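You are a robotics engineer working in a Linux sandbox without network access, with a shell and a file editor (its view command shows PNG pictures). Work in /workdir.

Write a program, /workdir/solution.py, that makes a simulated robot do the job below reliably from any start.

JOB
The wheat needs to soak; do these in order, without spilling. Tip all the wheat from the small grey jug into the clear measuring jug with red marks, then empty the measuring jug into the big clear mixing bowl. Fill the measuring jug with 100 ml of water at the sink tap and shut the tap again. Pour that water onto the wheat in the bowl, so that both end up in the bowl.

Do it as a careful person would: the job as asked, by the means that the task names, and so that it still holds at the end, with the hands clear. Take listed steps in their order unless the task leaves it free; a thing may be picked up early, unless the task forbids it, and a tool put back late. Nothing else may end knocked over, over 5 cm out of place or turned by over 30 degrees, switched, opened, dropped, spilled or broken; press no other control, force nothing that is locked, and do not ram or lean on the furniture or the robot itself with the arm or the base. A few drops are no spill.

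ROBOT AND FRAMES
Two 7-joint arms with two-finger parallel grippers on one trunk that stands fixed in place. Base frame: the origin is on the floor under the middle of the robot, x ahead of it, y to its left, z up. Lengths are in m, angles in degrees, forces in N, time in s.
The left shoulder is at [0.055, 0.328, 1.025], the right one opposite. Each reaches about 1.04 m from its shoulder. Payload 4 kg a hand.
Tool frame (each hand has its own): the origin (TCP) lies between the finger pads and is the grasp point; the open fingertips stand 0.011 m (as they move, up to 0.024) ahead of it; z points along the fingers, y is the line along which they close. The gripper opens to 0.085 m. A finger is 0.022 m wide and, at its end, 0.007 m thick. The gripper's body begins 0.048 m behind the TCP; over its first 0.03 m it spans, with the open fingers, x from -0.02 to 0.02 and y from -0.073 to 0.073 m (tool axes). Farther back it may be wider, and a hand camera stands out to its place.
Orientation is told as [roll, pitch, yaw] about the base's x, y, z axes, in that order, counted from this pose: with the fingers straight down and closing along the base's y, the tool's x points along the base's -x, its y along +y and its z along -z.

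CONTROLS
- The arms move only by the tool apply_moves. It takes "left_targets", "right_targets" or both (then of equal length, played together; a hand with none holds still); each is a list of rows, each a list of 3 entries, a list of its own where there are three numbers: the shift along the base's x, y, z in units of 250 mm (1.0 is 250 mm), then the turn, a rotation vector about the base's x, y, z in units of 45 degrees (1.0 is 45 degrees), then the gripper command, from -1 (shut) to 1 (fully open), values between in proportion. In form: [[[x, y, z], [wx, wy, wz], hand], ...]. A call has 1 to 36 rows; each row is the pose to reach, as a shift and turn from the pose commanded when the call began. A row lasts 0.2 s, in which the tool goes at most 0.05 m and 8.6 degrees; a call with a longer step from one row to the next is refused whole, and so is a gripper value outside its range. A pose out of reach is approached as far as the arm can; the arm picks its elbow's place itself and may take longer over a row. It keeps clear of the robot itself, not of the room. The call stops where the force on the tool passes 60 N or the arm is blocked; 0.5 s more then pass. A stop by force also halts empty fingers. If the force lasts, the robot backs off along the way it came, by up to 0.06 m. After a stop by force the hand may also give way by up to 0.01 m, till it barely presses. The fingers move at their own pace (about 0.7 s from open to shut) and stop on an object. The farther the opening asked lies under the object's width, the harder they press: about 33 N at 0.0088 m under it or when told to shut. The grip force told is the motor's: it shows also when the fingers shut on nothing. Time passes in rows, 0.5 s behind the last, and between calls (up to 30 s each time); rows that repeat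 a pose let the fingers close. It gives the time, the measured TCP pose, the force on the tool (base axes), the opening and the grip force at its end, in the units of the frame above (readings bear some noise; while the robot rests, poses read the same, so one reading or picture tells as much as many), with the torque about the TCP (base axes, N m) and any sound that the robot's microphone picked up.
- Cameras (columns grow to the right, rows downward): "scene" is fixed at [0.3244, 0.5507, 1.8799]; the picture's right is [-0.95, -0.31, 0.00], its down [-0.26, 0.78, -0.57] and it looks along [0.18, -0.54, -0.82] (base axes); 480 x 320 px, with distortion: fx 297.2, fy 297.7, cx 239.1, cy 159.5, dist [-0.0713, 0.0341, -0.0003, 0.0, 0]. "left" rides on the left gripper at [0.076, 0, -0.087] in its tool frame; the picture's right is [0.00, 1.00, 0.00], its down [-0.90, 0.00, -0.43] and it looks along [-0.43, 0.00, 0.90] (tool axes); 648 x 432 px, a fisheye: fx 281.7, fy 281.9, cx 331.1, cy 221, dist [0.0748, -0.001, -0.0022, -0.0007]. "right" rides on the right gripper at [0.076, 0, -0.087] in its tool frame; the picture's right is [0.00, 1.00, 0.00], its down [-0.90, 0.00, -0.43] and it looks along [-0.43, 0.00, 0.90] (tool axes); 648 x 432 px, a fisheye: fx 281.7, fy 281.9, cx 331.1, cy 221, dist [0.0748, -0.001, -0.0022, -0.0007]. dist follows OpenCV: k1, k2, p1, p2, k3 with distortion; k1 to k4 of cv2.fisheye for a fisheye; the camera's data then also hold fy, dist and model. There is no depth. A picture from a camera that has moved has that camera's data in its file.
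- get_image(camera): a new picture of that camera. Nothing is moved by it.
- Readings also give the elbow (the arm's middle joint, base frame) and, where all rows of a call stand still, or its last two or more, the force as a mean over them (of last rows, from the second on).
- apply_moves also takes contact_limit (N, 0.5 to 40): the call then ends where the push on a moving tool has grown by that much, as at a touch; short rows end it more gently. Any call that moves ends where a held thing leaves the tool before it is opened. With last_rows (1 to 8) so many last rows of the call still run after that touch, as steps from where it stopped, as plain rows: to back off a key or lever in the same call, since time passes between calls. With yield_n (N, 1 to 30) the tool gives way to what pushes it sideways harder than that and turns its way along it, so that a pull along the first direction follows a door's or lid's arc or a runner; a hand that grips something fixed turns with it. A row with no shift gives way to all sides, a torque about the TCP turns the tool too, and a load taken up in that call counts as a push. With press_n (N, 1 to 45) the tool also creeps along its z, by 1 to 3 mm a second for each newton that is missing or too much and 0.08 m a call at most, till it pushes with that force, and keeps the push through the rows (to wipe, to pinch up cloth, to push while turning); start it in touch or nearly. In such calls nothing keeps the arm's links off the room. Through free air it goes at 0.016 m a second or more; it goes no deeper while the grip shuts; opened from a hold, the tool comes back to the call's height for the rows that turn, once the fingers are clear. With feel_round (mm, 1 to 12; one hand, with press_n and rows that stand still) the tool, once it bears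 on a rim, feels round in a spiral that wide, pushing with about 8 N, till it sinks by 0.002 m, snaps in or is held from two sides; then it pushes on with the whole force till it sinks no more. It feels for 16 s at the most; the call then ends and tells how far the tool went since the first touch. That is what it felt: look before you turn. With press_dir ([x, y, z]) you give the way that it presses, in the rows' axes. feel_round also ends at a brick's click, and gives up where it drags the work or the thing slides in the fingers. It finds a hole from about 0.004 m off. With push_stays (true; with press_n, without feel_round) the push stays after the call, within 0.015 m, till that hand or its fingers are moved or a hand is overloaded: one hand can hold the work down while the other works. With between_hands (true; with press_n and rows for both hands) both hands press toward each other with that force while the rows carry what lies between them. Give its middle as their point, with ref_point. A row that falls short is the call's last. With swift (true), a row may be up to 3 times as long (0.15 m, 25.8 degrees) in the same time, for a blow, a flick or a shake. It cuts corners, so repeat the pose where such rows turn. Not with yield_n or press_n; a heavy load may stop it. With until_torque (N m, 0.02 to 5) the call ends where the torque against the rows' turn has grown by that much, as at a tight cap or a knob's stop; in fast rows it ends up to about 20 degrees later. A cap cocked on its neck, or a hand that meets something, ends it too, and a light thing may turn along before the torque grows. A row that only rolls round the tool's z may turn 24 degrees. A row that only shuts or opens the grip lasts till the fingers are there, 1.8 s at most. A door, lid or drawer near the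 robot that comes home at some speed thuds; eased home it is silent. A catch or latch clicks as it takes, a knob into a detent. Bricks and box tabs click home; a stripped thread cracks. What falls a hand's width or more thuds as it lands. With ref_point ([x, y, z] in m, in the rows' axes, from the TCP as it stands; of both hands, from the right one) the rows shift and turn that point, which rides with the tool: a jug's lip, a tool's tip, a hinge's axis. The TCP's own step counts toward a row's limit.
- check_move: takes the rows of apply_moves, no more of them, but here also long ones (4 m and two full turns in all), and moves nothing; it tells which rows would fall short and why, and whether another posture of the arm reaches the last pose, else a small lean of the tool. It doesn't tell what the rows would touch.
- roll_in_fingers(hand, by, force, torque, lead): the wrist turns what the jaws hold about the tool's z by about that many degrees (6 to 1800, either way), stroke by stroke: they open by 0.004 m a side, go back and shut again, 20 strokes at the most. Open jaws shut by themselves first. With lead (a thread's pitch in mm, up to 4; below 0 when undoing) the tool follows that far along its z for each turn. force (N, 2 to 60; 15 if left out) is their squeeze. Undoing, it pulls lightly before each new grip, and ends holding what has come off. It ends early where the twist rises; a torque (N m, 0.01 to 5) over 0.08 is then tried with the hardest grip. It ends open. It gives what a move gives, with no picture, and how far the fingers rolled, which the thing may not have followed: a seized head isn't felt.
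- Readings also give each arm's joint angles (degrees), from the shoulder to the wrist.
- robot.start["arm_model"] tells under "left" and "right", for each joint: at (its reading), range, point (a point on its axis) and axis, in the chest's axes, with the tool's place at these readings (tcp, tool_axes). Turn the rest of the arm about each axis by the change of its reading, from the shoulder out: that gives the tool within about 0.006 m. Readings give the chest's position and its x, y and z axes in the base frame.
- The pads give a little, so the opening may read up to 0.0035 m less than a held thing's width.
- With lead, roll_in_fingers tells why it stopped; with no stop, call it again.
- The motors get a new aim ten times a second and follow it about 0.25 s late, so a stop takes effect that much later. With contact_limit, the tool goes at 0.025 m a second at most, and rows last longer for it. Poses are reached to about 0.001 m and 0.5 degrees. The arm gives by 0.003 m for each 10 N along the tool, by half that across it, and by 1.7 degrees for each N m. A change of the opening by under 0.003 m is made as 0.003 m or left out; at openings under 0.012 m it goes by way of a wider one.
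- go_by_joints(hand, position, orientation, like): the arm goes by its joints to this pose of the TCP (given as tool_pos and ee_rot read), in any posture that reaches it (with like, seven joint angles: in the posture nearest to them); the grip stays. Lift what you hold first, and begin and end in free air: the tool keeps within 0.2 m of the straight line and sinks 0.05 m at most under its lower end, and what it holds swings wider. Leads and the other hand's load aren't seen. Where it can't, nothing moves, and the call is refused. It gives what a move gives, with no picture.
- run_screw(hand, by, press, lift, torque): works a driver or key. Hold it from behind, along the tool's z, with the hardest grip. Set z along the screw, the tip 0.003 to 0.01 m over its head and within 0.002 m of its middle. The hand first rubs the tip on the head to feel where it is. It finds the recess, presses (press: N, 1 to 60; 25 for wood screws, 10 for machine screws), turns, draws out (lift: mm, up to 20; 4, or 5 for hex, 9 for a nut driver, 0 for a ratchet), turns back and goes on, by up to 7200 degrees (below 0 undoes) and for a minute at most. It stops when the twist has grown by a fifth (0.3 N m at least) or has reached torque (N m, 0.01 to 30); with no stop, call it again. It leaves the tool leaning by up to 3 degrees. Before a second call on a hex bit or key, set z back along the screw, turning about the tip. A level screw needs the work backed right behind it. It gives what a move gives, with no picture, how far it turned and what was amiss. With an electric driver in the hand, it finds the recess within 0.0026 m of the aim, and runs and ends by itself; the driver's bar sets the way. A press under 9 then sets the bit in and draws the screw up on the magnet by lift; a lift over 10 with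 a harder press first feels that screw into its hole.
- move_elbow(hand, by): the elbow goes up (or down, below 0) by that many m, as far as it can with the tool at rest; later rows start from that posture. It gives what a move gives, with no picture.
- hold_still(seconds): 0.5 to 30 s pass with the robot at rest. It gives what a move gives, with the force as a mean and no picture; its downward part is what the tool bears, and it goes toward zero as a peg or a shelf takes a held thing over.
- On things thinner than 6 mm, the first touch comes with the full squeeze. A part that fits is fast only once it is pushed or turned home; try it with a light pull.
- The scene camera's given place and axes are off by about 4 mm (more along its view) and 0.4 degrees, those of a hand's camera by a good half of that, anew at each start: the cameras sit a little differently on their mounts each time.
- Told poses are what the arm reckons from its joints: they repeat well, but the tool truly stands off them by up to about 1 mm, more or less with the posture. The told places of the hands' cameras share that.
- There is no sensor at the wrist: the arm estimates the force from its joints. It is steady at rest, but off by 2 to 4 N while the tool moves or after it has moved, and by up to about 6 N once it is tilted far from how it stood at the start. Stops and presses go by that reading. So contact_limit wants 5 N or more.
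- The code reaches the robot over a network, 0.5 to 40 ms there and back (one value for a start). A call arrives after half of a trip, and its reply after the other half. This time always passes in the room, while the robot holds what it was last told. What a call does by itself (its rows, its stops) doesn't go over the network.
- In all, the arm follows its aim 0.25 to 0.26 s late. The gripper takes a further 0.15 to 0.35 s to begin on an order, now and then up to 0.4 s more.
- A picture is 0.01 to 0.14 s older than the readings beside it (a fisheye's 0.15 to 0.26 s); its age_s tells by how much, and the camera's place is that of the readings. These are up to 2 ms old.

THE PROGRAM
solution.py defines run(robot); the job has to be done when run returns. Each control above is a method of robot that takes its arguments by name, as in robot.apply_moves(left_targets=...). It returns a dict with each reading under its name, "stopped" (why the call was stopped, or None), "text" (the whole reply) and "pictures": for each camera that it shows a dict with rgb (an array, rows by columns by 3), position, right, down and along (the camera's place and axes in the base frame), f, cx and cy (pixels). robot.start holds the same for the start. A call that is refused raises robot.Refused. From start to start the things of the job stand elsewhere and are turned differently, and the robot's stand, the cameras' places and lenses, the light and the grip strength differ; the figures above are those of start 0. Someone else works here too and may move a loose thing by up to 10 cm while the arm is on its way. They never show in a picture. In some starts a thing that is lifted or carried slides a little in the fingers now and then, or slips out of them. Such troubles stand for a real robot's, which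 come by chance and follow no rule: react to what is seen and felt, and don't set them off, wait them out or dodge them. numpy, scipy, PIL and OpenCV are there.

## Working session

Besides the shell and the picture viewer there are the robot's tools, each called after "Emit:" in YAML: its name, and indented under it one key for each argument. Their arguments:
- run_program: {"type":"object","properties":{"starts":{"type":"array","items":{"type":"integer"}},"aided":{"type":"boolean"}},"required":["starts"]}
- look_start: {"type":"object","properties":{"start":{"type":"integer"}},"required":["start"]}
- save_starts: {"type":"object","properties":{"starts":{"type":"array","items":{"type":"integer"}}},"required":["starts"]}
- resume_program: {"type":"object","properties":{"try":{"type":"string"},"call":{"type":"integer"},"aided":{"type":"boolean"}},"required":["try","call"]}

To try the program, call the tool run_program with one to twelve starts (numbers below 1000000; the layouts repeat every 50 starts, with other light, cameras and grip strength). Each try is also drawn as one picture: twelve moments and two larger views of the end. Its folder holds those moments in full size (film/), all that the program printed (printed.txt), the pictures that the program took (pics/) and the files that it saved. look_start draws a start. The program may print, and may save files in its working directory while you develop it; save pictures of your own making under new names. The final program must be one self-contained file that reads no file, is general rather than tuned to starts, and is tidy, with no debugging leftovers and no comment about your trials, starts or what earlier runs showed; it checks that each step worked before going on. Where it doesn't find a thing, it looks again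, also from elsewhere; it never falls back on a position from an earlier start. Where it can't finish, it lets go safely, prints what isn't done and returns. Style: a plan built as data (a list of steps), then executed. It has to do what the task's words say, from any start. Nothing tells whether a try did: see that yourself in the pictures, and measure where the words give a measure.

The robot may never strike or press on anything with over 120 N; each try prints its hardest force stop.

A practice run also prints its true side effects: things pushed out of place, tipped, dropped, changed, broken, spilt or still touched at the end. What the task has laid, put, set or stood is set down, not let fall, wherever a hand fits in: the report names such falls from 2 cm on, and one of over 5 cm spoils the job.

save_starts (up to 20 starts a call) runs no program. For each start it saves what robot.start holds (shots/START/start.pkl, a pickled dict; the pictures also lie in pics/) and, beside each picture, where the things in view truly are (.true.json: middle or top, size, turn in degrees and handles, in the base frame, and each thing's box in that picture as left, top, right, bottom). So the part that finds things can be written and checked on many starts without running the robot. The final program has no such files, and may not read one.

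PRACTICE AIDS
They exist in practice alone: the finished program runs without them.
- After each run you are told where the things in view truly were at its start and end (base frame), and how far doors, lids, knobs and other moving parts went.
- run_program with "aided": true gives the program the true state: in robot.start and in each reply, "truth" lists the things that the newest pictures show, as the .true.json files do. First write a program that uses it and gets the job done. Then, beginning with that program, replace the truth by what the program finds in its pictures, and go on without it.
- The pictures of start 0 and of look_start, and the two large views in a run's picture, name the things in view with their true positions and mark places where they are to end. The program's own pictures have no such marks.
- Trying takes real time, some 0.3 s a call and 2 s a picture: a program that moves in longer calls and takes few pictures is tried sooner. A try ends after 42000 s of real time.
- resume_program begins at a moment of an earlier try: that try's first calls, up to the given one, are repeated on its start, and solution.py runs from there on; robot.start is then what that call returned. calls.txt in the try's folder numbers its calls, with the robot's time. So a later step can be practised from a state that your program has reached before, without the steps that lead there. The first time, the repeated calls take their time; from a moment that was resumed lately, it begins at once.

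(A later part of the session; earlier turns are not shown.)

```bash
cd /workdir; ls dev; cat dev/build.sh; cat dev/p1_geometry.py dev/p2_room.py
```

```text
am4.py
base.py
build.sh
calib.py
cam.py
data.py
dbg.py
drift.py
evalh.py
evalv.py
exp_common.py
exp_pinch.py
exp_pour.py
exp_tap.py
explore.py
fake.py
harness.py
held.py
kin.py
log.py
mkexp.py
mont.py
old_arm.txt
old_job.txt
p1_geometry.py
p2_room.py
p3_arm.py
p4_things.py
p5_vision.py
p6_job.py
scale.py
show.py
sol.py
stations.py
tools_truth.py
#!/bin/sh
# build.sh final | truth | seen
cd /workdir; cat dev/p[1-9]_*.py > /tmp/sol.py
case $1 in truth) cat dev/harness.py >> /tmp/sol.py;; seen) echo 'USE_TRUTH=False' >> /tmp/sol.py; cat dev/harness.py >> /tmp/sol.py;; esac
python -m py_compile /tmp/sol.py && cp /tmp/sol.py solution.py
from dataclasses import dataclass

import cv2
import numpy as np
from scipy.spatial.transform import Rotation

X, Y, Z = np.eye(3)
FINGERS_DOWN = np.diag([-1.0, 1.0, -1.0])
COUNTER = 0.903


class Trouble(Exception):
    """A step cannot be done."""


class Slipped(Trouble):
    """A hand has lost what it held."""


class NoWay(Trouble):
    """An arm cannot get to where it is wanted."""


# ---------------------------------------------------------------- geometry

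def unit(v):
    v = np.asarray(v, float)
    return v / np.linalg.norm(v, axis=-1, keepdims=True)


def bearing(degrees):
    a = np.radians(degrees)
    return np.stack([np.cos(a), np.sin(a), 0 * a], -1)


def wrap(degrees):
    return (degrees + 180.0) % 360.0 - 180.0


def spin(axis, degrees):
    return Rotation.from_rotvec(unit(axis) * np.radians(degrees)).as_matrix()


def pose(position=(0, 0, 0), rotation=np.eye(3)):
    T = np.eye(4)
    T[:3, :3], T[:3, 3] = rotation, position
    return T


def place(T, points):
    return np.asarray(points, float) @ T[:3, :3].T + T[:3, 3]


def shifted(T, by):
    return pose(by) @ T


def backed(T, distance):
    return T @ pose(-distance * Z)


def turned(T, point, axis, degrees):
    return pose(point, spin(axis, degrees)) @ pose(-np.asarray(point)) @ T


def standing(x, y, yaw):
    return pose((x, y, COUNTER), spin(Z, yaw))


def yaw_of(T):
    return np.degrees(np.arctan2(T[1, 0], T[0, 0]))


def pointing(heading, dip, roll=0.0):
    """Tool axes for fingers along a heading, dipped; with no roll the camera is on top."""
    return spin(Z, heading) @ spin(Y, dip) @ spin(X, roll) @ np.column_stack([Z, -Y, X])


def gap(A, B):
    """Distance and angle between two poses."""
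    turn = Rotation.from_matrix(B[:3, :3] @ A[:3, :3].T).magnitude()
    return np.linalg.norm(B[:3, 3] - A[:3, 3]), np.degrees(turn)


def between(A, B, share):
    turn = Rotation.from_matrix(B[:3, :3] @ A[:3, :3].T).as_rotvec()
    return pose(A[:3, 3] + share * (B[:3, 3] - A[:3, 3]), Rotation.from_rotvec(share * turn).as_matrix() @ A[:3, :3])


def resample(path, step, angle, ease=False):
    """Poses along a path, behind its first, at most a step and an angle apart."""
    lengths = [max(d / step, a / angle, 1e-6) for d, a in (gap(A, B) for A, B in zip(path, path[1:]))]
    marks = np.concatenate([[0], np.cumsum(lengths)])
    count = int(np.ceil(marks[-1])) + (3 if ease else 0)
    pace = np.ones(max(count, 1))
    if ease:
        pace = np.minimum(1, np.minimum(np.arange(1, count + 1), np.arange(count, 0, -1)) / 4)
    out = []
    for s in np.cumsum(pace) / pace.sum() * marks[-1]:
        i = min(np.searchsorted(marks, s), len(lengths)) - 1
        out.append(between(path[i], path[i + 1], min(1.0, (s - marks[i]) / lengths[i])))
    return out


# ---------------------------------------------------------------- the kitchen
# Fixed fittings, measured from the front right corner of the sink's steel top.

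KITCHEN_EDGES = [  # the ends of straight edges at the height of the counter
    ((-0.088, -0.46), (-0.088, 0.80)), ((-0.08, -0.471), (0.40, -0.471)),                # counter
    ((0.0, 0.01), (0.0, 0.85)), ((0.01, 0.0), (0.22, 0.0)), ((0.47, 0.10), (0.47, 0.58)),  # the sink's top
    ((0.033, 0.29), (0.033, 0.51)), ((0.38, 0.29), (0.38, 0.51)),                        # big basin
    ((0.08, 0.24), (0.33, 0.24)), ((0.08, 0.558), (0.33, 0.558)),
    ((0.045, 0.07), (0.045, 0.16)), ((0.292, 0.07), (0.292, 0.16)),                      # small basin
    ((0.08, 0.037), (0.26, 0.037)), ((0.08, 0.198), (0.26, 0.198))]
LEVER_END, LEVER_PIVOT = np.array([0.345, 0.20, 1.055]), np.array([0.43, 0.20, 1.03])
OUTLET = np.array([0.26, 0.312, 1.033])
BOXES = [  # lower and upper corners
    ((-0.09, -1.00, 0.00), (0.60, 2.00, 0.905)),   # counter
    ((0.17, -0.21, 0.90), (0.39, -0.01, 0.932)),   # scale
    ((0.12, -0.25, 1.48), (0.60, 2.00, 2.50)),     # wall cupboard
    ((0.30, -1.00, 1.38), (0.60, -0.25, 2.50)),    # wall shelf
    ((0.40, -1.00, 0.90), (0.60, 0.12, 1.50)),     # what hangs and stands at the wall
    ((0.44, 0.12, 0.90), (0.60, 0.40, 1.50)),
    ((0.36, 0.40, 0.90), (0.60, 2.00, 1.50)),
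    ((0.12, 0.64, 0.90), (0.60, 2.00, 1.12)),      # draining board
    ((0.00, -0.90, 0.80), (0.27, -0.58, 1.07)),    # toaster
    ((-1.50, -1.50, 0.00), (0.60, -0.90, 2.50)),   # door
    ((-0.34, -0.90, 1.00), (-0.15, -0.82, 1.08)),  # its handle
]
POSTS = [  # x, y, radius, foot, top
    (0.312, -0.35, 0.085, 0.90, 1.15),   # kettle
    (0.200, -0.38, 0.035, 0.90, 1.11),   # its handle
    (0.260, 0.312, 0.020, 1.03, 1.077),  # the tap's spout
    (0.300, 0.284, 0.015, 1.01, 1.07),
    (0.420, 0.200, 0.025, 0.90, 1.05),   # the tap's column
]
OWN_BOXES = [((-0.20, -0.45, 0.60), (0.18, 0.45, 0.76))]
OWN_POSTS = [(-0.10, 0.0, 0.06, 0.0, 1.9), (0.0, 0.0, 0.13, 1.68, 1.95)]


class Obstacles:
    """Boxes, upright cylinders and balls in the base frame."""

    def __init__(self, corner, posts=(), balls=()):
        at = np.append(corner, 0)
        self.boxes = np.array([np.array(b) + at for b in BOXES] + OWN_BOXES)
        self.posts = np.array([np.add(p, [*corner, 0, 0, 0]) for p in POSTS] + OWN_POSTS + list(posts))
        self.balls = np.reshape(balls, (-1, 4))

    def distance(self, points):
        p = points[..., None, :].astype(np.float32)
        out = np.maximum(self.boxes[:, 0] - p, p - self.boxes[:, 1])
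        best = (np.linalg.norm(np.maximum(out, 0), axis=-1) + np.minimum(out.max(-1), 0)).min(-1)
        across = np.linalg.norm(p[..., :2] - self.posts[:, :2], axis=-1) - self.posts[:, 2]
        along = np.maximum(self.posts[:, 3] - p[..., 2], p[..., 2] - self.posts[:, 4])
        to_posts = np.hypot(np.maximum(across, 0), np.maximum(along, 0)) + np.minimum(np.maximum(across, along), 0)
        best = np.minimum(best, to_posts.min(-1))
        if len(self.balls):
            best = np.minimum(best, (np.linalg.norm(p - self.balls[:, :3], axis=-1) - self.balls[:, 3]).min(-1))
        return best
```

```bash
cd /workdir; cat dev/p3_arm.py dev/p4_things.py
```

```text
# ---------------------------------------------------------------- the arms

HAND_BALLS = np.array([  # tool frame: x, y, z, radius
    (0, 0.025, -0.005, 0.016), (0, -0.025, -0.005, 0.016),
    (0, 0.048, -0.06, 0.027), (0, -0.048, -0.06, 0.027),
    (0, 0, -0.10, 0.043), (0, 0, -0.15, 0.043), (0, 0, -0.20, 0.045), (0, 0, -0.255, 0.048),
    (0.08, 0, -0.095, 0.022), (0.058, 0.025, -0.15, 0.03), (0.058, -0.025, -0.15, 0.03)])
LINK_RADIUS = 0.06
OPEN = 0.085


class Chain:
    """Kinematics of one arm, for many postures at once; angles in radians."""

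    def __init__(self, model, chest):
        self.zero, self.limits = np.radians(model['at']), np.radians(model['range'])
        self.points, self.axes = np.array(model['point']) + chest, unit(model['axis'])
        self.tool = pose(np.array(model['tcp']) + chest, np.array(model['tool_axes']).T)
        self.cross = np.array([np.cross(np.eye(3), a) for a in self.axes])

    def forward(self, q):
        T = np.tile(np.eye(4), (len(q), 1, 1))
        points, axes = np.zeros((2, len(q), 7, 3))
        for j, K in enumerate(self.cross):
            R = T[:, :3, :3]
            points[:, j], axes[:, j] = R @ self.points[j] + T[:, :3, 3], R @ self.axes[j]
            d = (q[:, j] - self.zero[j])[:, None, None]
            T[:, :3, :3] = R @ (np.eye(3) + np.sin(d) * K + (1 - np.cos(d)) * (K @ K))
            T[:, :3, 3] = points[:, j] - T[:, :3, :3] @ self.points[j]
        return T @ self.tool, points, axes

    def solve(self, q, goal, rounds):
        """Least-motion steps toward a tool pose; gives the postures and what they miss by."""
        for done in range(rounds + 1):
            T, points, axes = self.forward(q)
            turn = Rotation.from_matrix(goal[:3, :3] @ T[:, :3, :3].transpose(0, 2, 1)).as_rotvec()
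            error = np.concatenate([goal[:3, 3] - T[:, :3, 3], 0.3 * turn], 1)
            if done == rounds or np.abs(error).max() < 3e-4:
                return q, np.linalg.norm(error, axis=1)
            J = np.concatenate([np.cross(axes, T[:, None, :3, 3] - points), 0.3 * axes], 2)
            step = (J @ np.linalg.solve(J.transpose(0, 2, 1) @ J + 4e-4 * np.eye(6), error[..., None]))[..., 0]
            step /= np.maximum(1, np.abs(step).max(1, keepdims=True) / 0.4)
            q = np.clip(q + step, self.limits[:, 0], self.limits[:, 1])

    def postures(self, goal):
        """Distinct postures, with the elbow up, that put the tool at a pose."""
        q = np.random.default_rng(0).uniform(*self.limits.T, (160, 7)) * [0.35, 0.2, 0.25, 0.9, 0.8, 0.8, 0.8] + 0.4 * np.eye(7)[1]
        q, miss = self.solve(q, goal, 30)
        q = q[(miss < 1e-3) & (np.abs(q[:, 0]) < 1.7) & (q[:, 1] > -0.5) & (np.abs(q[:, 2]) < 1.3)]
        return q[np.unique(np.round(q / 0.3), axis=0, return_index=True)[1]]

    def balls(self, q, extra=()):
        """Centres and radii of balls that cover the arm from its upper half to the fingers."""
        T, points, _ = self.forward(q)
        shoulder, elbow, wrist = points[:, 1], points[:, 3], points[:, 5]
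        links = [shoulder + s * (elbow - shoulder) for s in (0.5, 0.75, 1)]
        links += [elbow + s * (wrist - elbow) for s in (0.25, 0.5, 0.75, 1)]
        carried = np.vstack([HAND_BALLS, np.reshape(extra, (-1, 4))])
        hand = carried[:, :3] @ T[:, :3, :3].transpose(0, 2, 1) + T[:, None, :3, 3]
        return np.concatenate([np.stack(links, 1), hand], 1), np.append([LINK_RADIUS] * len(links), carried[:, 3])

    def room(self, q, obstacles, extra=()):
        """Least clearance of each posture; the links have to keep more than the hand."""
        centres, radii = self.balls(q, extra)
        free = obstacles.distance(centres) - radii
        free[:, :7] -= 0.02
        own = np.linalg.norm(centres[:, 6:, :2] - self.points[0, :2], axis=-1) - 0.06
        own = np.hypot(np.maximum(own, 0), np.maximum(centres[:, 6:, 2] - 1.09, 0)) - radii[6:]
        return np.minimum(free.min(1), own.min(1))

    def merit(self, q, path, obstacles):
        """How well each posture goes on along a path: clear, within the limits and without swinging."""
        slack, room = np.full((2, len(q)), np.inf)
        miss, swing = np.zeros((2, len(q)))
        for goal in [path[0]] + resample(path, 0.04, 10):
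            before = q
            q, off = self.solve(q, goal, 4)
            miss, swing = np.maximum(miss, off), np.maximum(swing, np.abs(q - before).max(1))
            margin = np.minimum(q - self.limits[:, 0], self.limits[:, 1] - q) * [1, 1.5, 1, 3, 1, 3, 1]
            slack, room = np.minimum(slack, margin.min(1)), np.minimum(room, self.room(q, obstacles))
        score = np.minimum(slack, 0.6) + 10 * np.minimum(room, 0.04) - np.maximum(swing - 0.2, 0)
        return np.where((miss < 0.003) & (room > 0) & (slack > 0.04), score, -np.inf)

    def route(self, start, end, obstacles, extra=()):
        """Postures by way of which the joints go from one posture to another, keeping a load upright."""
        floor = min(0.03, self.room(np.array([start, end]), obstacles, extra).min() - 0.003)
        up = self.forward(end[None])[0][0, 2, :3]

        def clear(a, b):
            q = np.linspace(a, b, 6 + int(np.abs(b - a).max() / 0.07))
            upright = not len(extra) or (self.forward(q)[0][:, 2, :3] @ up).min() > np.cos(np.radians(25))
            return upright and self.room(q, obstacles, extra).min() > floor

        if clear(start, end):
            return [end]
        rng = np.random.default_rng(1)
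        vias = (start + end) / 2 + rng.normal(size=(600, 7)) * rng.uniform(0.1, 0.9, (600, 1))
        vias = np.clip(vias, self.limits[:, 0] + 0.1, self.limits[:, 1] - 0.1)
        vias = vias[self.room(vias, obstacles, extra) > 0.04]
        for via in sorted(vias, key=lambda v: np.linalg.norm(v - start) + np.linalg.norm(v - end)):
            if clear(start, via) and clear(via, end):
                return [via, end]
        return None


class Arm:
    """One arm with its hand, what it holds, and what was last told and read."""

    def __init__(self, robot, side, readings):
        self.robot, self.side, self.readings = robot, side, readings
        self.chain = Chain(robot.start['arm_model'][side], np.array(robot.start['chest position']))
        self.aim, self.opening = self.at, OPEN
        self.mount = find_mount(robot.start['pictures'][side], self.at)
        self.jug = self.hold = None  # the jug in the hand, and the tool's pose in that jug's frame
        self.gripped = 0.0           # the fingers' width when they took it

    def read(self, name):
        return np.array(self.readings[f'{self.side}_{name}'])

    @property
    def at(self):
        turn = Rotation.from_euler('xyz', self.read('ee_rot'), degrees=True).as_matrix()
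        return pose(self.read('tool_pos'), turn @ FINGERS_DOWN)

    @property
    def joints(self):
        return np.radians(self.read('joint angles'))

    @property
    def width(self):
        return float(self.read('gripper_width'))

    @property
    def carried(self):
        """The pose of the held jug."""
        return self.aim @ np.linalg.inv(self.hold)

    @property
    def empty(self):
        return self.jug is None or self.width < 0.45 * self.gripped

    @property
    def load(self):
        """Balls that cover the held jug, in the tool's frame."""
        return self.jug.balls(np.linalg.inv(self.hold)) if self.jug else ()

    def take_reply(self, reply, aim):
        self.readings.update(reply)
        self.aim = self.at if reply['stopped'] else aim
        if self.jug and self.empty:
            raise Slipped(f'the {self.jug.name} slipped out of the {self.side} hand')
        return reply['stopped']

    def look(self):
        return View(self.robot.get_image(camera=self.side)['pictures'][self.side], self.at, self.width, self.mount)

    def play(self, poses, **options):
        """One call of rows; tells why it was stopped, if it was."""
        rows = [[((T[:3, 3] - self.aim[:3, 3]) / 0.25).tolist(),
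                 (Rotation.from_matrix(T[:3, :3] @ self.aim[:3, :3].T).as_rotvec() / (np.pi / 4)).tolist(),
                 2 * self.opening / OPEN - 1] for T in poses]
        return self.take_reply(self.robot.apply_moves(**{f'{self.side}_targets': rows}, **options), poses[-1])

    def follow(self, *path, step=0.03, angle=6.0):
        """Go along a path through free air."""
        poses = resample([self.aim, *path], step, angle, ease=True)
        for part in np.array_split(poses, -(-len(poses) // 30)):
            stopped = self.play(part)
            distance, turn = gap(self.at, part[-1])
            if stopped or distance > 0.012 or turn > 4:
                raise Trouble(f'the {self.side} arm did not get where it was sent ({stopped or "fell short"})')

    def feel(self, goal):
        """Go slowly to a pose or to a touch; tells whether it got there."""
        return not self.play(resample([self.aim, goal], 0.005, 2), contact_limit=8)

    def set_opening(self, opening):
        if opening != self.opening:
            self.opening = opening
            self.play([self.aim] * 5)

    def choices(self, paths, obstacles):
        """The paths that can be followed, each by its index with a posture to begin it in; the best first."""
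        found = []
        for index, path in enumerate(paths):
            nearest, miss = self.chain.solve(self.joints[None], path[0], 30)
            q = np.vstack([self.chain.postures(path[0]), nearest[miss < 1e-3]])
            if len(q):
                score = self.chain.merit(q, path, obstacles) - 0.06 * np.linalg.norm(q - self.joints, axis=1)
                score -= 0.05 * np.abs(q[:, 0]) + 0.08 * np.abs(q[:, 2]) + 0.04 * np.abs(q[:, 4])
                found += [(s, index, posture) for s, posture in zip(score, q) if np.isfinite(s)]
        return [choice[1:] for choice in sorted(found, key=lambda choice: -choice[0])]

    def swing(self, q):
        """Go by the joints to a posture, in stretches short enough to keep to the straight way."""
        for via in np.linspace(self.joints, q, 2 + int(np.abs(q - self.joints).max() / 1.2))[1:]:
            T = self.chain.forward(via[None])[0][0]
            angles = Rotation.from_matrix(T[:3, :3] @ FINGERS_DOWN).as_euler('xyz', degrees=True)
            stopped = self.take_reply(self.robot.go_by_joints(
                hand=self.side, position=T[:3, 3].tolist(), orientation=angles.tolist(), like=np.degrees(via).tolist()), T)
            if stopped:
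                raise Trouble(f'the {self.side} arm was stopped ({stopped})')

    def begin(self, paths, obstacles, on_path=None):
        """Go to the head of the best of some paths, in a posture that suits all of it; gives its index."""
        for index, q in self.choices(paths, on_path or obstacles)[:12]:
            route = self.chain.route(self.joints, q, obstacles, self.load)
            if route is None:
                continue
            try:
                for posture in route:
                    self.swing(posture)
                return index
            except self.robot.Refused:
                continue
        raise NoWay(f'the {self.side} arm has no clear way')


# ---------------------------------------------------------------- the jugs
# A jug's frame lies under its middle, with x toward the handle.

HOOK_OPENING = 0.028


@dataclass(frozen=True, eq=False)
class Jug:
    name: str
    wall: tuple       # radius and height, from the foot to the rim
    lip: float        # how far the spout reaches from the axis
    spout: float      # half the angle that the spout takes of the rim
    handle: tuple     # its middle line: x and z
    section: tuple    # half the handle's thickness and width
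    opaque: bool
    hand: str         # the hand that pours with it
    bar: tuple        # where that hand takes the handle: x and z
    dip: float        # of its fingers there
    from_above: tuple # grips for standing it elsewhere
    opening: float    # of the fingers before such a grip
    widths: tuple     # least and most that the fingers read in such a grip
    headings: tuple   # of that hand while it pours
    station: tuple    # where it stands ready, in the kitchen's frame: x, y and yaw

    @property
    def radius(self):
        return max(r for r, _ in self.wall)

    @property
    def height(self):
        return self.wall[-1][1]

    @property
    def hook(self):
        """The grip for pouring: one finger inside the handle, the other outside."""
        return backed(pose((self.bar[0], 0, self.bar[1]), pointing(90 if self.hand == 'right' else -90, self.dip)), 0.004)

    def balls(self, T):
        """Balls that cover the jug at a pose."""
        r, h = self.radius, self.height
        own = [(*(0.55 * r * bearing(a) + z * Z), 0.52 * r) for a in range(0, 360, 60) for z in np.linspace(0.52 * r, h - 0.4 * r, 4)]
        own += [(x, 0, z, 0.012) for x, z in self.handle] + [(0.01 - self.lip, 0, h - 0.005, 0.011)]
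        return np.column_stack([place(T, np.array(own)[:, :3]), np.array(own)[:, 3]])


GREY = Jug(
    name='grey jug', lip=0.043, spout=36, opaque=True, section=(0.006, 0.0065),
    wall=((0.029, 0.0), (0.0345, 0.010), (0.036, 0.025), (0.0335, 0.042), (0.0323, 0.06), (0.034, 0.0775)),
    handle=((0.041, 0.064), (0.064, 0.0625), (0.0725, 0.0568), (0.077, 0.045), (0.0736, 0.0306), (0.0663, 0.0235), (0.044, 0.02)),
    hand='right', bar=(0.075, 0.0425), dip=10, headings=(85, 80, 90), station=(-0.005, -0.335, -45),
    from_above=tuple(pose((0, 0, 0.045), pointing(heading, 90)) for heading in (0, 180)),
    opening=0.085, widths=(0.058, 0.078))
MEASURING = Jug(
    name='measuring jug', lip=0.0715, spout=33, opaque=False, section=(0.005, 0.0115),
    wall=((0.0488, 0.0), (0.059, 0.1463)),
    handle=((0.062, 0.134), (0.0855, 0.133), (0.0952, 0.1222), (0.0972, 0.105), (0.0947, 0.069), (0.0939, 0.03)),
    hand='left', bar=(0.0965, 0.095), dip=18, headings=(-10, -5, -15), station=(0.018, -0.158, 40),
    from_above=tuple(pose(rotation=spin(Z, side)) @ pose((0.057, 0, 0.13), spin(Y, 4) @ pointing(90, dip, roll))
                     for side in (70, -70, 120, -120) for dip, roll in ((90, 0), (90, 180), (72, 0), (108, 180))),
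    opening=0.04, widths=(0.0015, 0.012))
BOWL_RADIUS, BOWL_RIM, BOWL_PLACE = 0.115, 1.061, (0.29, -0.11)


def pouring(jug, mouth, radius, heading, tilts):
    """Poses of a jug that tips over its spout into a round mouth, with its wall and foot clear of that rim.

    The jug swings a little as it tips, so that the hand keeps its heading.
    """
    side, inset, poses = (1 if jug.hand == 'right' else -1), 0.2 * radius, []
    for tilt in tilts:
        a = np.radians(tilt)
        toward = heading + side * (90 + jug.dip * np.sin(a))
        over_rim = min(jug.height * np.cos(a), (radius - inset) / max(np.tan(a), 1e-3)) if tilt < 90 else 0.0
        height = 0.1 * radius + 0.004 + over_rim + 0.015 * np.clip((120 - tilt) / 40, 0, 1)
        R = spin(np.cross(Z, bearing(toward)), tilt) @ spin(Z, toward + 180)
        poses.append(pose(mouth + height * Z - inset * bearing(toward) - R @ (-jug.lip, 0, jug.height), R))
    return poses
```

```bash
cd /workdir; cat dev/p5_vision.py
```

```text
# ---------------------------------------------------------------- seeing
# A thing is found where the edges of its model, drawn into the pictures, run along edges there.

BLURS = (0.0, 1.5, 3.5)  # pixels; from a close fit to a wide search
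FINGER_EDGES = 0.001 * np.array([  # the ends of straight edges of one open finger, in the tool's frame
    ((9.9, 50.3, 8.0), (9.9, 50.5, -24.0)), ((9.9, 44.7, 8.0), (9.9, 44.7, -24.0)),
    ((9.9, 45.1, 10.8), (9.9, 49.7, 10.4)), ((9.9, 45.1, -25.4), (9.9, 49.7, -25.4)),
    ((-12.1, 43.8, 9.4), (-12.1, 43.4, -20.0)), ((2.9, 45.1, 16.7), (-10.1, 43.9, 13.8)),
    ((17.9, 41.0, -35.9), (17.9, 18.6, -61.8)), ((17.9, 49.8, -41.8), (17.9, 38.6, -56.5)),
    ((12.4, 73.4, -41.8), (12.4, 69.8, -67.7)), ((12.4, 61.2, -42.8), (12.4, 58.1, -67.7)),
    ((13.9, 7.6, -50.6), (13.9, 14.1, -50.4))])


class View:
    """A picture with its camera, and how strongly edges run in each direction in it."""

    def __init__(self, picture, tool=None, opening=None, mount=(0, 0, 0)):
        self.rgb, self.eye = picture['rgb'], picture['position'] + (0 if tool is None else tool[:3, :3] @ mount)
        self.axes = np.array([picture['right'], picture['down'], picture['along']])
        self.focus, self.middle = np.array([picture['f'], picture['fy']]), np.array([picture['cx'], picture['cy']])
        self.bend, self.fisheye = picture['dist'], picture['model'] == 'fisheye'
        self.free = self.unhidden(tool, opening)
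        image = cv2.GaussianBlur(np.log(self.rgb.astype(np.float32) + 15), (0, 0), 0.9)
        gx, gy = cv2.Scharr(image, -1, 1, 0), cv2.Scharr(image, -1, 0, 1)
        tensor = np.stack([(gy * gy - gx * gx).sum(2), (-2 * gx * gy).sum(2), (gx * gx + gy * gy).sum(2)], 2)
        tensor = cv2.GaussianBlur(tensor, (0, 0), 0.7)
        grain = np.percentile(tensor[..., 2][self.free > 0], 25)
        field = np.dstack([tensor[..., :2] / (tensor[..., 2:] + 6 * grain), np.ones_like(self.free)]) * self.free[..., None]
        self.fields = [cv2.GaussianBlur(field, (0, 0), blur) if blur else field for blur in BLURS]

    def project(self, points):
        q = (points - self.eye) @ self.axes.T
        r, k = np.hypot(q[..., 0], q[..., 1]) + 1e-9, self.bend
        t = np.arctan2(r, q[..., 2]) if self.fisheye else r / np.maximum(q[..., 2], 1e-3)
        t = np.minimum(t, 1.7)
        return q[..., :2] * (t * (1 + t * t * (k[0] + t * t * (k[1] + t * t * k[2] * self.fisheye))) / r)[..., None] * self.focus + self.middle

    def unhidden(self, tool, opening):
        """Pixels that show the room, not the hand or the lens's dark border."""
        free = np.zeros(self.rgb.shape[:2], np.float32)
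        cv2.circle(free, np.round(self.middle).astype(int).tolist(), 345, 1, -1)
        if tool is None:
            return free
        pad, ahead = opening / 2, 0.013 * (1 - (opening / OPEN) ** 2)
        outlines = [  # half the width in x, and corners in y and z
            (0.013, [(pad + y, ahead + z) for y in (-0.001, 0.011) for z in (-0.03, 0.013)]),
            (0.019, [(pad, ahead - 0.033), (pad + 0.01, ahead - 0.029), (pad + 0.033, ahead - 0.038), (0.066, -0.08), (0.0, -0.08), (0.0, -0.05)])]
        for half, corners in outlines:
            for side in (-1, 1):
                solid = np.array([(x, side * y, z) for x in (-half, half) for y, z in corners])
                pixels = self.project(place(tool, np.linspace(solid[:, None], solid[None], 5).reshape(-1, 3)))
                cv2.fillConvexPoly(free, cv2.convexHull(pixels.astype(np.int32)), 0)
        return free

    def sample(self, image, pixels):
        flat = pixels.astype(np.float32).reshape(-1, pixels.shape[-2], 2)
        parts = [cv2.remap(image, part, None, cv2.INTER_LINEAR) for part in np.array_split(flat, len(flat) // 30000 + 1)]
        return np.concatenate(parts).reshape(*pixels.shape[:-1], -1)

    def support(self, points, tangents, blur):
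        """For each point, how well an edge runs along its tangent (-1 to 1), and whether it is in sight."""
        pixels = self.project(points)
        u, v = np.moveaxis(self.project(points + 0.001 * tangents) - pixels, -1, 0)
        field = self.sample(self.fields[blur], pixels)
        return (field[..., 0] * (u * u - v * v) + field[..., 1] * 2 * u * v) / (u * u + v * v + 1e-9), field[..., 2]


def grid(*spans):
    return np.stack(np.meshgrid(*spans, indexing='ij'), -1).reshape(-1, len(spans))


def around(reach, step):
    return np.arange(-round(reach / step), round(reach / step) + 1) * step


def peaks(guesses, scores, apart, count):
    """The best guesses that lie apart from each other."""
    found, scores = [], scores.copy()
    for _ in range(count):
        found.append(guesses[scores.argmax()])
        scores[(np.abs(guesses - found[-1]) < apart).all(1)] = -np.inf
    return found


def climb(score, guess, steps):
    """Refine a guess on ever finer grids; gives it with its score."""
    for blur, shrink in ((1, 1.0), (1, 0.5), (0, 0.4), (0, 0.2)):
        guesses = guess + grid(*[around(2 * step, step) for step in steps]) * shrink
        scores = score(guesses, blur)
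        guess = guesses[scores.argmax()]
    return guess, scores.max()


def find_mount(picture, tool):
    """How far a hand's camera sits off its told place, from where it shows the open fingers."""
    view, edges = View(picture), np.concatenate([FINGER_EDGES, FINGER_EDGES * (1, -1, 1)])
    points = np.linspace(edges[:, 0], edges[:, 1], 7).reshape(-1, 3)
    tangents = np.tile(unit(edges[:, 1] - edges[:, 0]), (7, 1)) @ tool[:3, :3].T

    def score(guesses, blur):
        return view.support(place(tool, points - guesses[:, None]), tangents, blur)[0].mean(1)

    guesses = grid(*[around(0.008, 0.001)] * 3)
    mount, quality = climb(score, guesses[score(guesses, 2).argmax()], [0.0006] * 3)
    return mount if quality > 0.45 else np.zeros(3)


def find_outline(views, points, tangents, near, reach):
    """Where a flat outline lies, within a reach of a place; gives that and its mean support."""
    def score(guesses, blur):
        moved = points + np.pad(guesses, ((0, 0), (0, 1)))[:, None]
        return sum(view.support(moved, tangents, blur)[0].mean(1) for view in views)

    guesses = near + grid(around(reach, 0.008), around(reach, 0.008))
    best = max((climb(score, guess, (0.003, 0.003)) for guess in peaks(guesses, score(guesses, 2), 0.02, 4)), key=lambda fit: fit[1])[0]
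    support, sight = np.sum([view.support((points + np.append(best, 0))[None], tangents, 0) for view in views], (0, 2, 3))
    return best, support / max(sight, 0.3 * len(points))


def find_corner(views, near, reach):
    """The corner of the sink's top, from the edges of the counter and the basins."""
    lines = [np.linspace((*a, COUNTER), (*b, COUNTER), int(np.linalg.norm(np.subtract(a, b)) / 0.025)) for a, b in KITCHEN_EDGES]
    tangents = np.vstack([unit(np.gradient(line, axis=0)) for line in lines])
    corner, quality = find_outline(views, np.vstack(lines), tangents, near, reach)
    return corner if quality > 0.35 else None


def find_bowl(views, near):
    angles = np.arange(0, 360, 5.0)
    middle, quality = find_outline(views, (BOWL_RADIUS - 0.002) * bearing(angles) + BOWL_RIM * Z, bearing(angles + 90), near, 0.12)
    return middle if quality > 0.35 else None


def outline(jug, eyes, whole=True):
    """The edges of a jug as seen from some places in its frame: points, tangents and weights.

    Without whole, only those that stay the same however it is turned.
    """
    radii, heights = np.array(jug.wall).T
    parts = []

    def add(points, tangents, weight, shown=1.0):
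        points = np.broadcast_to(points, (len(eyes), *points.shape[-2:]))
        parts.append((points, np.broadcast_to(tangents, points.shape), np.broadcast_to(shown * weight / points.shape[1], points.shape[:2])))

    angles = np.arange(0, 360, 5.0 if whole else 12.0)
    spout = (jug.lip - radii[-1]) * np.clip(1 - np.abs(angles - 180) / jug.spout, 0, 1) ** 1.5 * whole
    rim = (radii[-1] - 0.0005 + spout)[:, None] * bearing(angles) + jug.height * Z
    add(rim, unit(np.roll(rim, -1, 0) - np.roll(rim, 1, 0)), 3.0)

    angles = np.arange(0, 360, 15.0)
    facing = (unit(eyes[:, :2]) @ bearing(angles)[:, :2].T > 0) * (eyes[:, 2:] < 1.5 * np.hypot(eyes[:, :1], eyes[:, 1:2]))
    add(radii[0] * bearing(angles) + 0.002 * Z, bearing(angles + 90), 1.0, facing if jug.opaque else 1.0)

    z = np.linspace(0.003, jug.height - 0.003, 12)
    r = np.interp(z, heights, radii)
    slope = np.gradient(r, z)
    cosine = (r + slope * (eyes[:, 2:] - z)) / np.hypot(eyes[:, :1], eyes[:, 1:2])
    for side in (-1, 1):
        angles = np.degrees(np.arctan2(eyes[:, 1:2], eyes[:, :1]) + side * np.arccos(np.clip(cosine, -1, 1)))
        points = r[:, None] * bearing(angles) + z[:, None] * Z
        add(points, unit(np.cross(bearing(angles) - slope[:, None] * Z, points - eyes[:, None])), 0.75, np.abs(cosine) < 1)

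    if whole:
        knots = np.array([(x, 0, z) for x, z in jug.handle])
        line = np.vstack([np.linspace(a, b, 3, endpoint=False) for a, b in zip(knots, knots[1:])])
        along = unit(np.gradient(line, axis=0))
        across = unit(np.cross(along, line - eyes[:, None]) + 1e-9)
        reach = np.hypot(jug.section[0] * np.hypot(across[..., 0], across[..., 2]), jug.section[1] * across[..., 1])
        for side in (-1, 1):
            points = line + side * reach[..., None] * across
            add(points, along, 1.5, ~behind(jug, points, eyes) if jug.opaque else 1.0)
    return [np.concatenate(part, 1) for part in zip(*parts)]


def behind(jug, points, eyes):
    """Whether a jug's body lies between points and the eye."""
    way = points[..., None, :] + unit(eyes[:, None] - points)[..., None, :] * np.arange(0.01, 0.13, 0.01)[:, None]
    return ((np.hypot(way[..., 0], way[..., 1]) < jug.radius - 0.002) & (way[..., 2] < jug.height)).any(-1)


def agreement(jug, view, poses, blur, whole=True):
    """For some poses of a jug: the support of its edges in a view, and how much of them is in sight."""
    axes, origins = poses[:, :3, :3].transpose(0, 2, 1), poses[:, :3, 3]
    points, tangents, weights = outline(jug, (axes @ (view.eye - origins)[..., None])[..., 0], whole)
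    support, sight = view.support(points @ axes + origins[:, None], tangents @ axes, blur)
    return (support * weights).sum(1), (sight * weights).sum(1)


def likeness(jug, view, at):
    """How well a view bears out a jug at a pose, from 0 to 1."""
    support, sight = agreement(jug, view, at[None], 0)
    return support[0] / max(sight[0], 4.0)


def poses_from(shifts, turns):
    poses = np.tile(np.eye(4), (len(shifts), 1, 1))
    poses[:, :3, :3], poses[:, :3, 3] = Rotation.from_rotvec(np.radians(turns)).as_matrix(), shifts
    return poses


def fit_standing(jug, views, xs, ys):
    """The best pose of a jug that stands on a patch of the counter."""
    def score(guesses, blur, whole=True):
        poses = poses_from(guesses * (1, 1, 0) + COUNTER * Z, guesses * Z)
        return sum(agreement(jug, view, poses, blur, whole)[0] for view in views)

    spots, fits = grid(xs, ys, [0.0]), []
    for spot in peaks(spots, score(spots, 2, False), (0.015, 0.015, 1), 6):
        spots = spot + grid(around(0.006, 0.002), around(0.006, 0.002), [0.0])
        turns = spots[score(spots, 1, False).argmax()] + grid([0.0], [0.0], np.arange(-180, 180, 3.0))
        fits += [climb(score, guess, (0.002, 0.002, 2.0)) for guess in peaks(turns, score(turns, 1), (1, 1, 20), 2)]
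    return standing(*max(fits, key=lambda fit: fit[1])[0])


def find_jug(jug, views, corner):
    """A jug's pose on the counter; the fewer the views, the clearer they have to show it."""
    found = fit_standing(jug, views, corner[0] + np.arange(-0.10, 0.24, 0.006), corner[1] + np.arange(-0.56, 0.14, 0.006))
    clear = sorted(likeness(jug, view, found) for view in views)[::-1]
    return found if clear[0] > 0.62 or (len(clear) > 1 and clear[1] > 0.42) else None


def confirm_jug(jug, view, near):
    """A jug's pose, if a view shows it close to where it was expected."""
    found = fit_standing(jug, [view], near[0, 3] + around(0.024, 0.004), near[1, 3] + around(0.024, 0.004))
    distance, turn = gap(found, near)
    return found if likeness(jug, view, found) > 0.48 and distance < 0.025 and turn < 20 else None


def find_hold(jug, view, tool):
    """The tool's pose in the frame of a jug that it holds by the handle, where that may have slid and turned."""
    grasp = pose((jug.bar[0], 0, jug.bar[1]))

    def poses(guesses):
        return tool @ np.linalg.inv(jug.hook) @ grasp @ poses_from(guesses[:, :3], guesses[:, 3:]) @ np.linalg.inv(grasp)

    def score(guesses, blur):
        return agreement(jug, view, poses(guesses), blur)[0] - 0.1 * ((guesses / (0.004, 0.02, 0.02, 20, 20, 6)) ** 2).sum(1)

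    guesses, fits = grid([0.0], around(0.016, 0.004), around(0.02, 0.004), around(24, 4), around(24, 4), [0.0]), []
    steps = np.array([0.002, 0.002, 0.002, 2, 2, 2]) * grid(*[(-1, 0, 1)] * 6)
    for guess in peaks(guesses, score(guesses, 2), (1, 0.009, 0.009, 9, 9, 1), 4):
        for blur, shrink in ((2, 1), (1, 1), (1, 0.7), (1, 0.5), (1, 0.5), (0, 0.3)):
            scores = score(guess + shrink * steps, blur)
            guess = guess + shrink * steps[scores.argmax()]
        fits.append((scores.max(), poses(guess[None])[0]))
    found = max(fits, key=lambda fit: fit[0])[1]
    return np.linalg.inv(found) @ tool if likeness(jug, view, found) > 0.44 else None


def brownness(view, middle, radius):
    """For the spots of a level disc, how much more red than blue they show: about 0.3 for wheat."""
    spots = grid(around(radius, 0.002), around(radius, 0.002), [0.0])
    pixels = view.project(middle + spots[np.linalg.norm(spots, axis=1) <= radius])
    red, _, blue = view.sample(cv2.GaussianBlur(view.rgb.astype(np.float32), (0, 0), 1.0), pixels).T
    return (red - blue) / (red + blue + 4)
```

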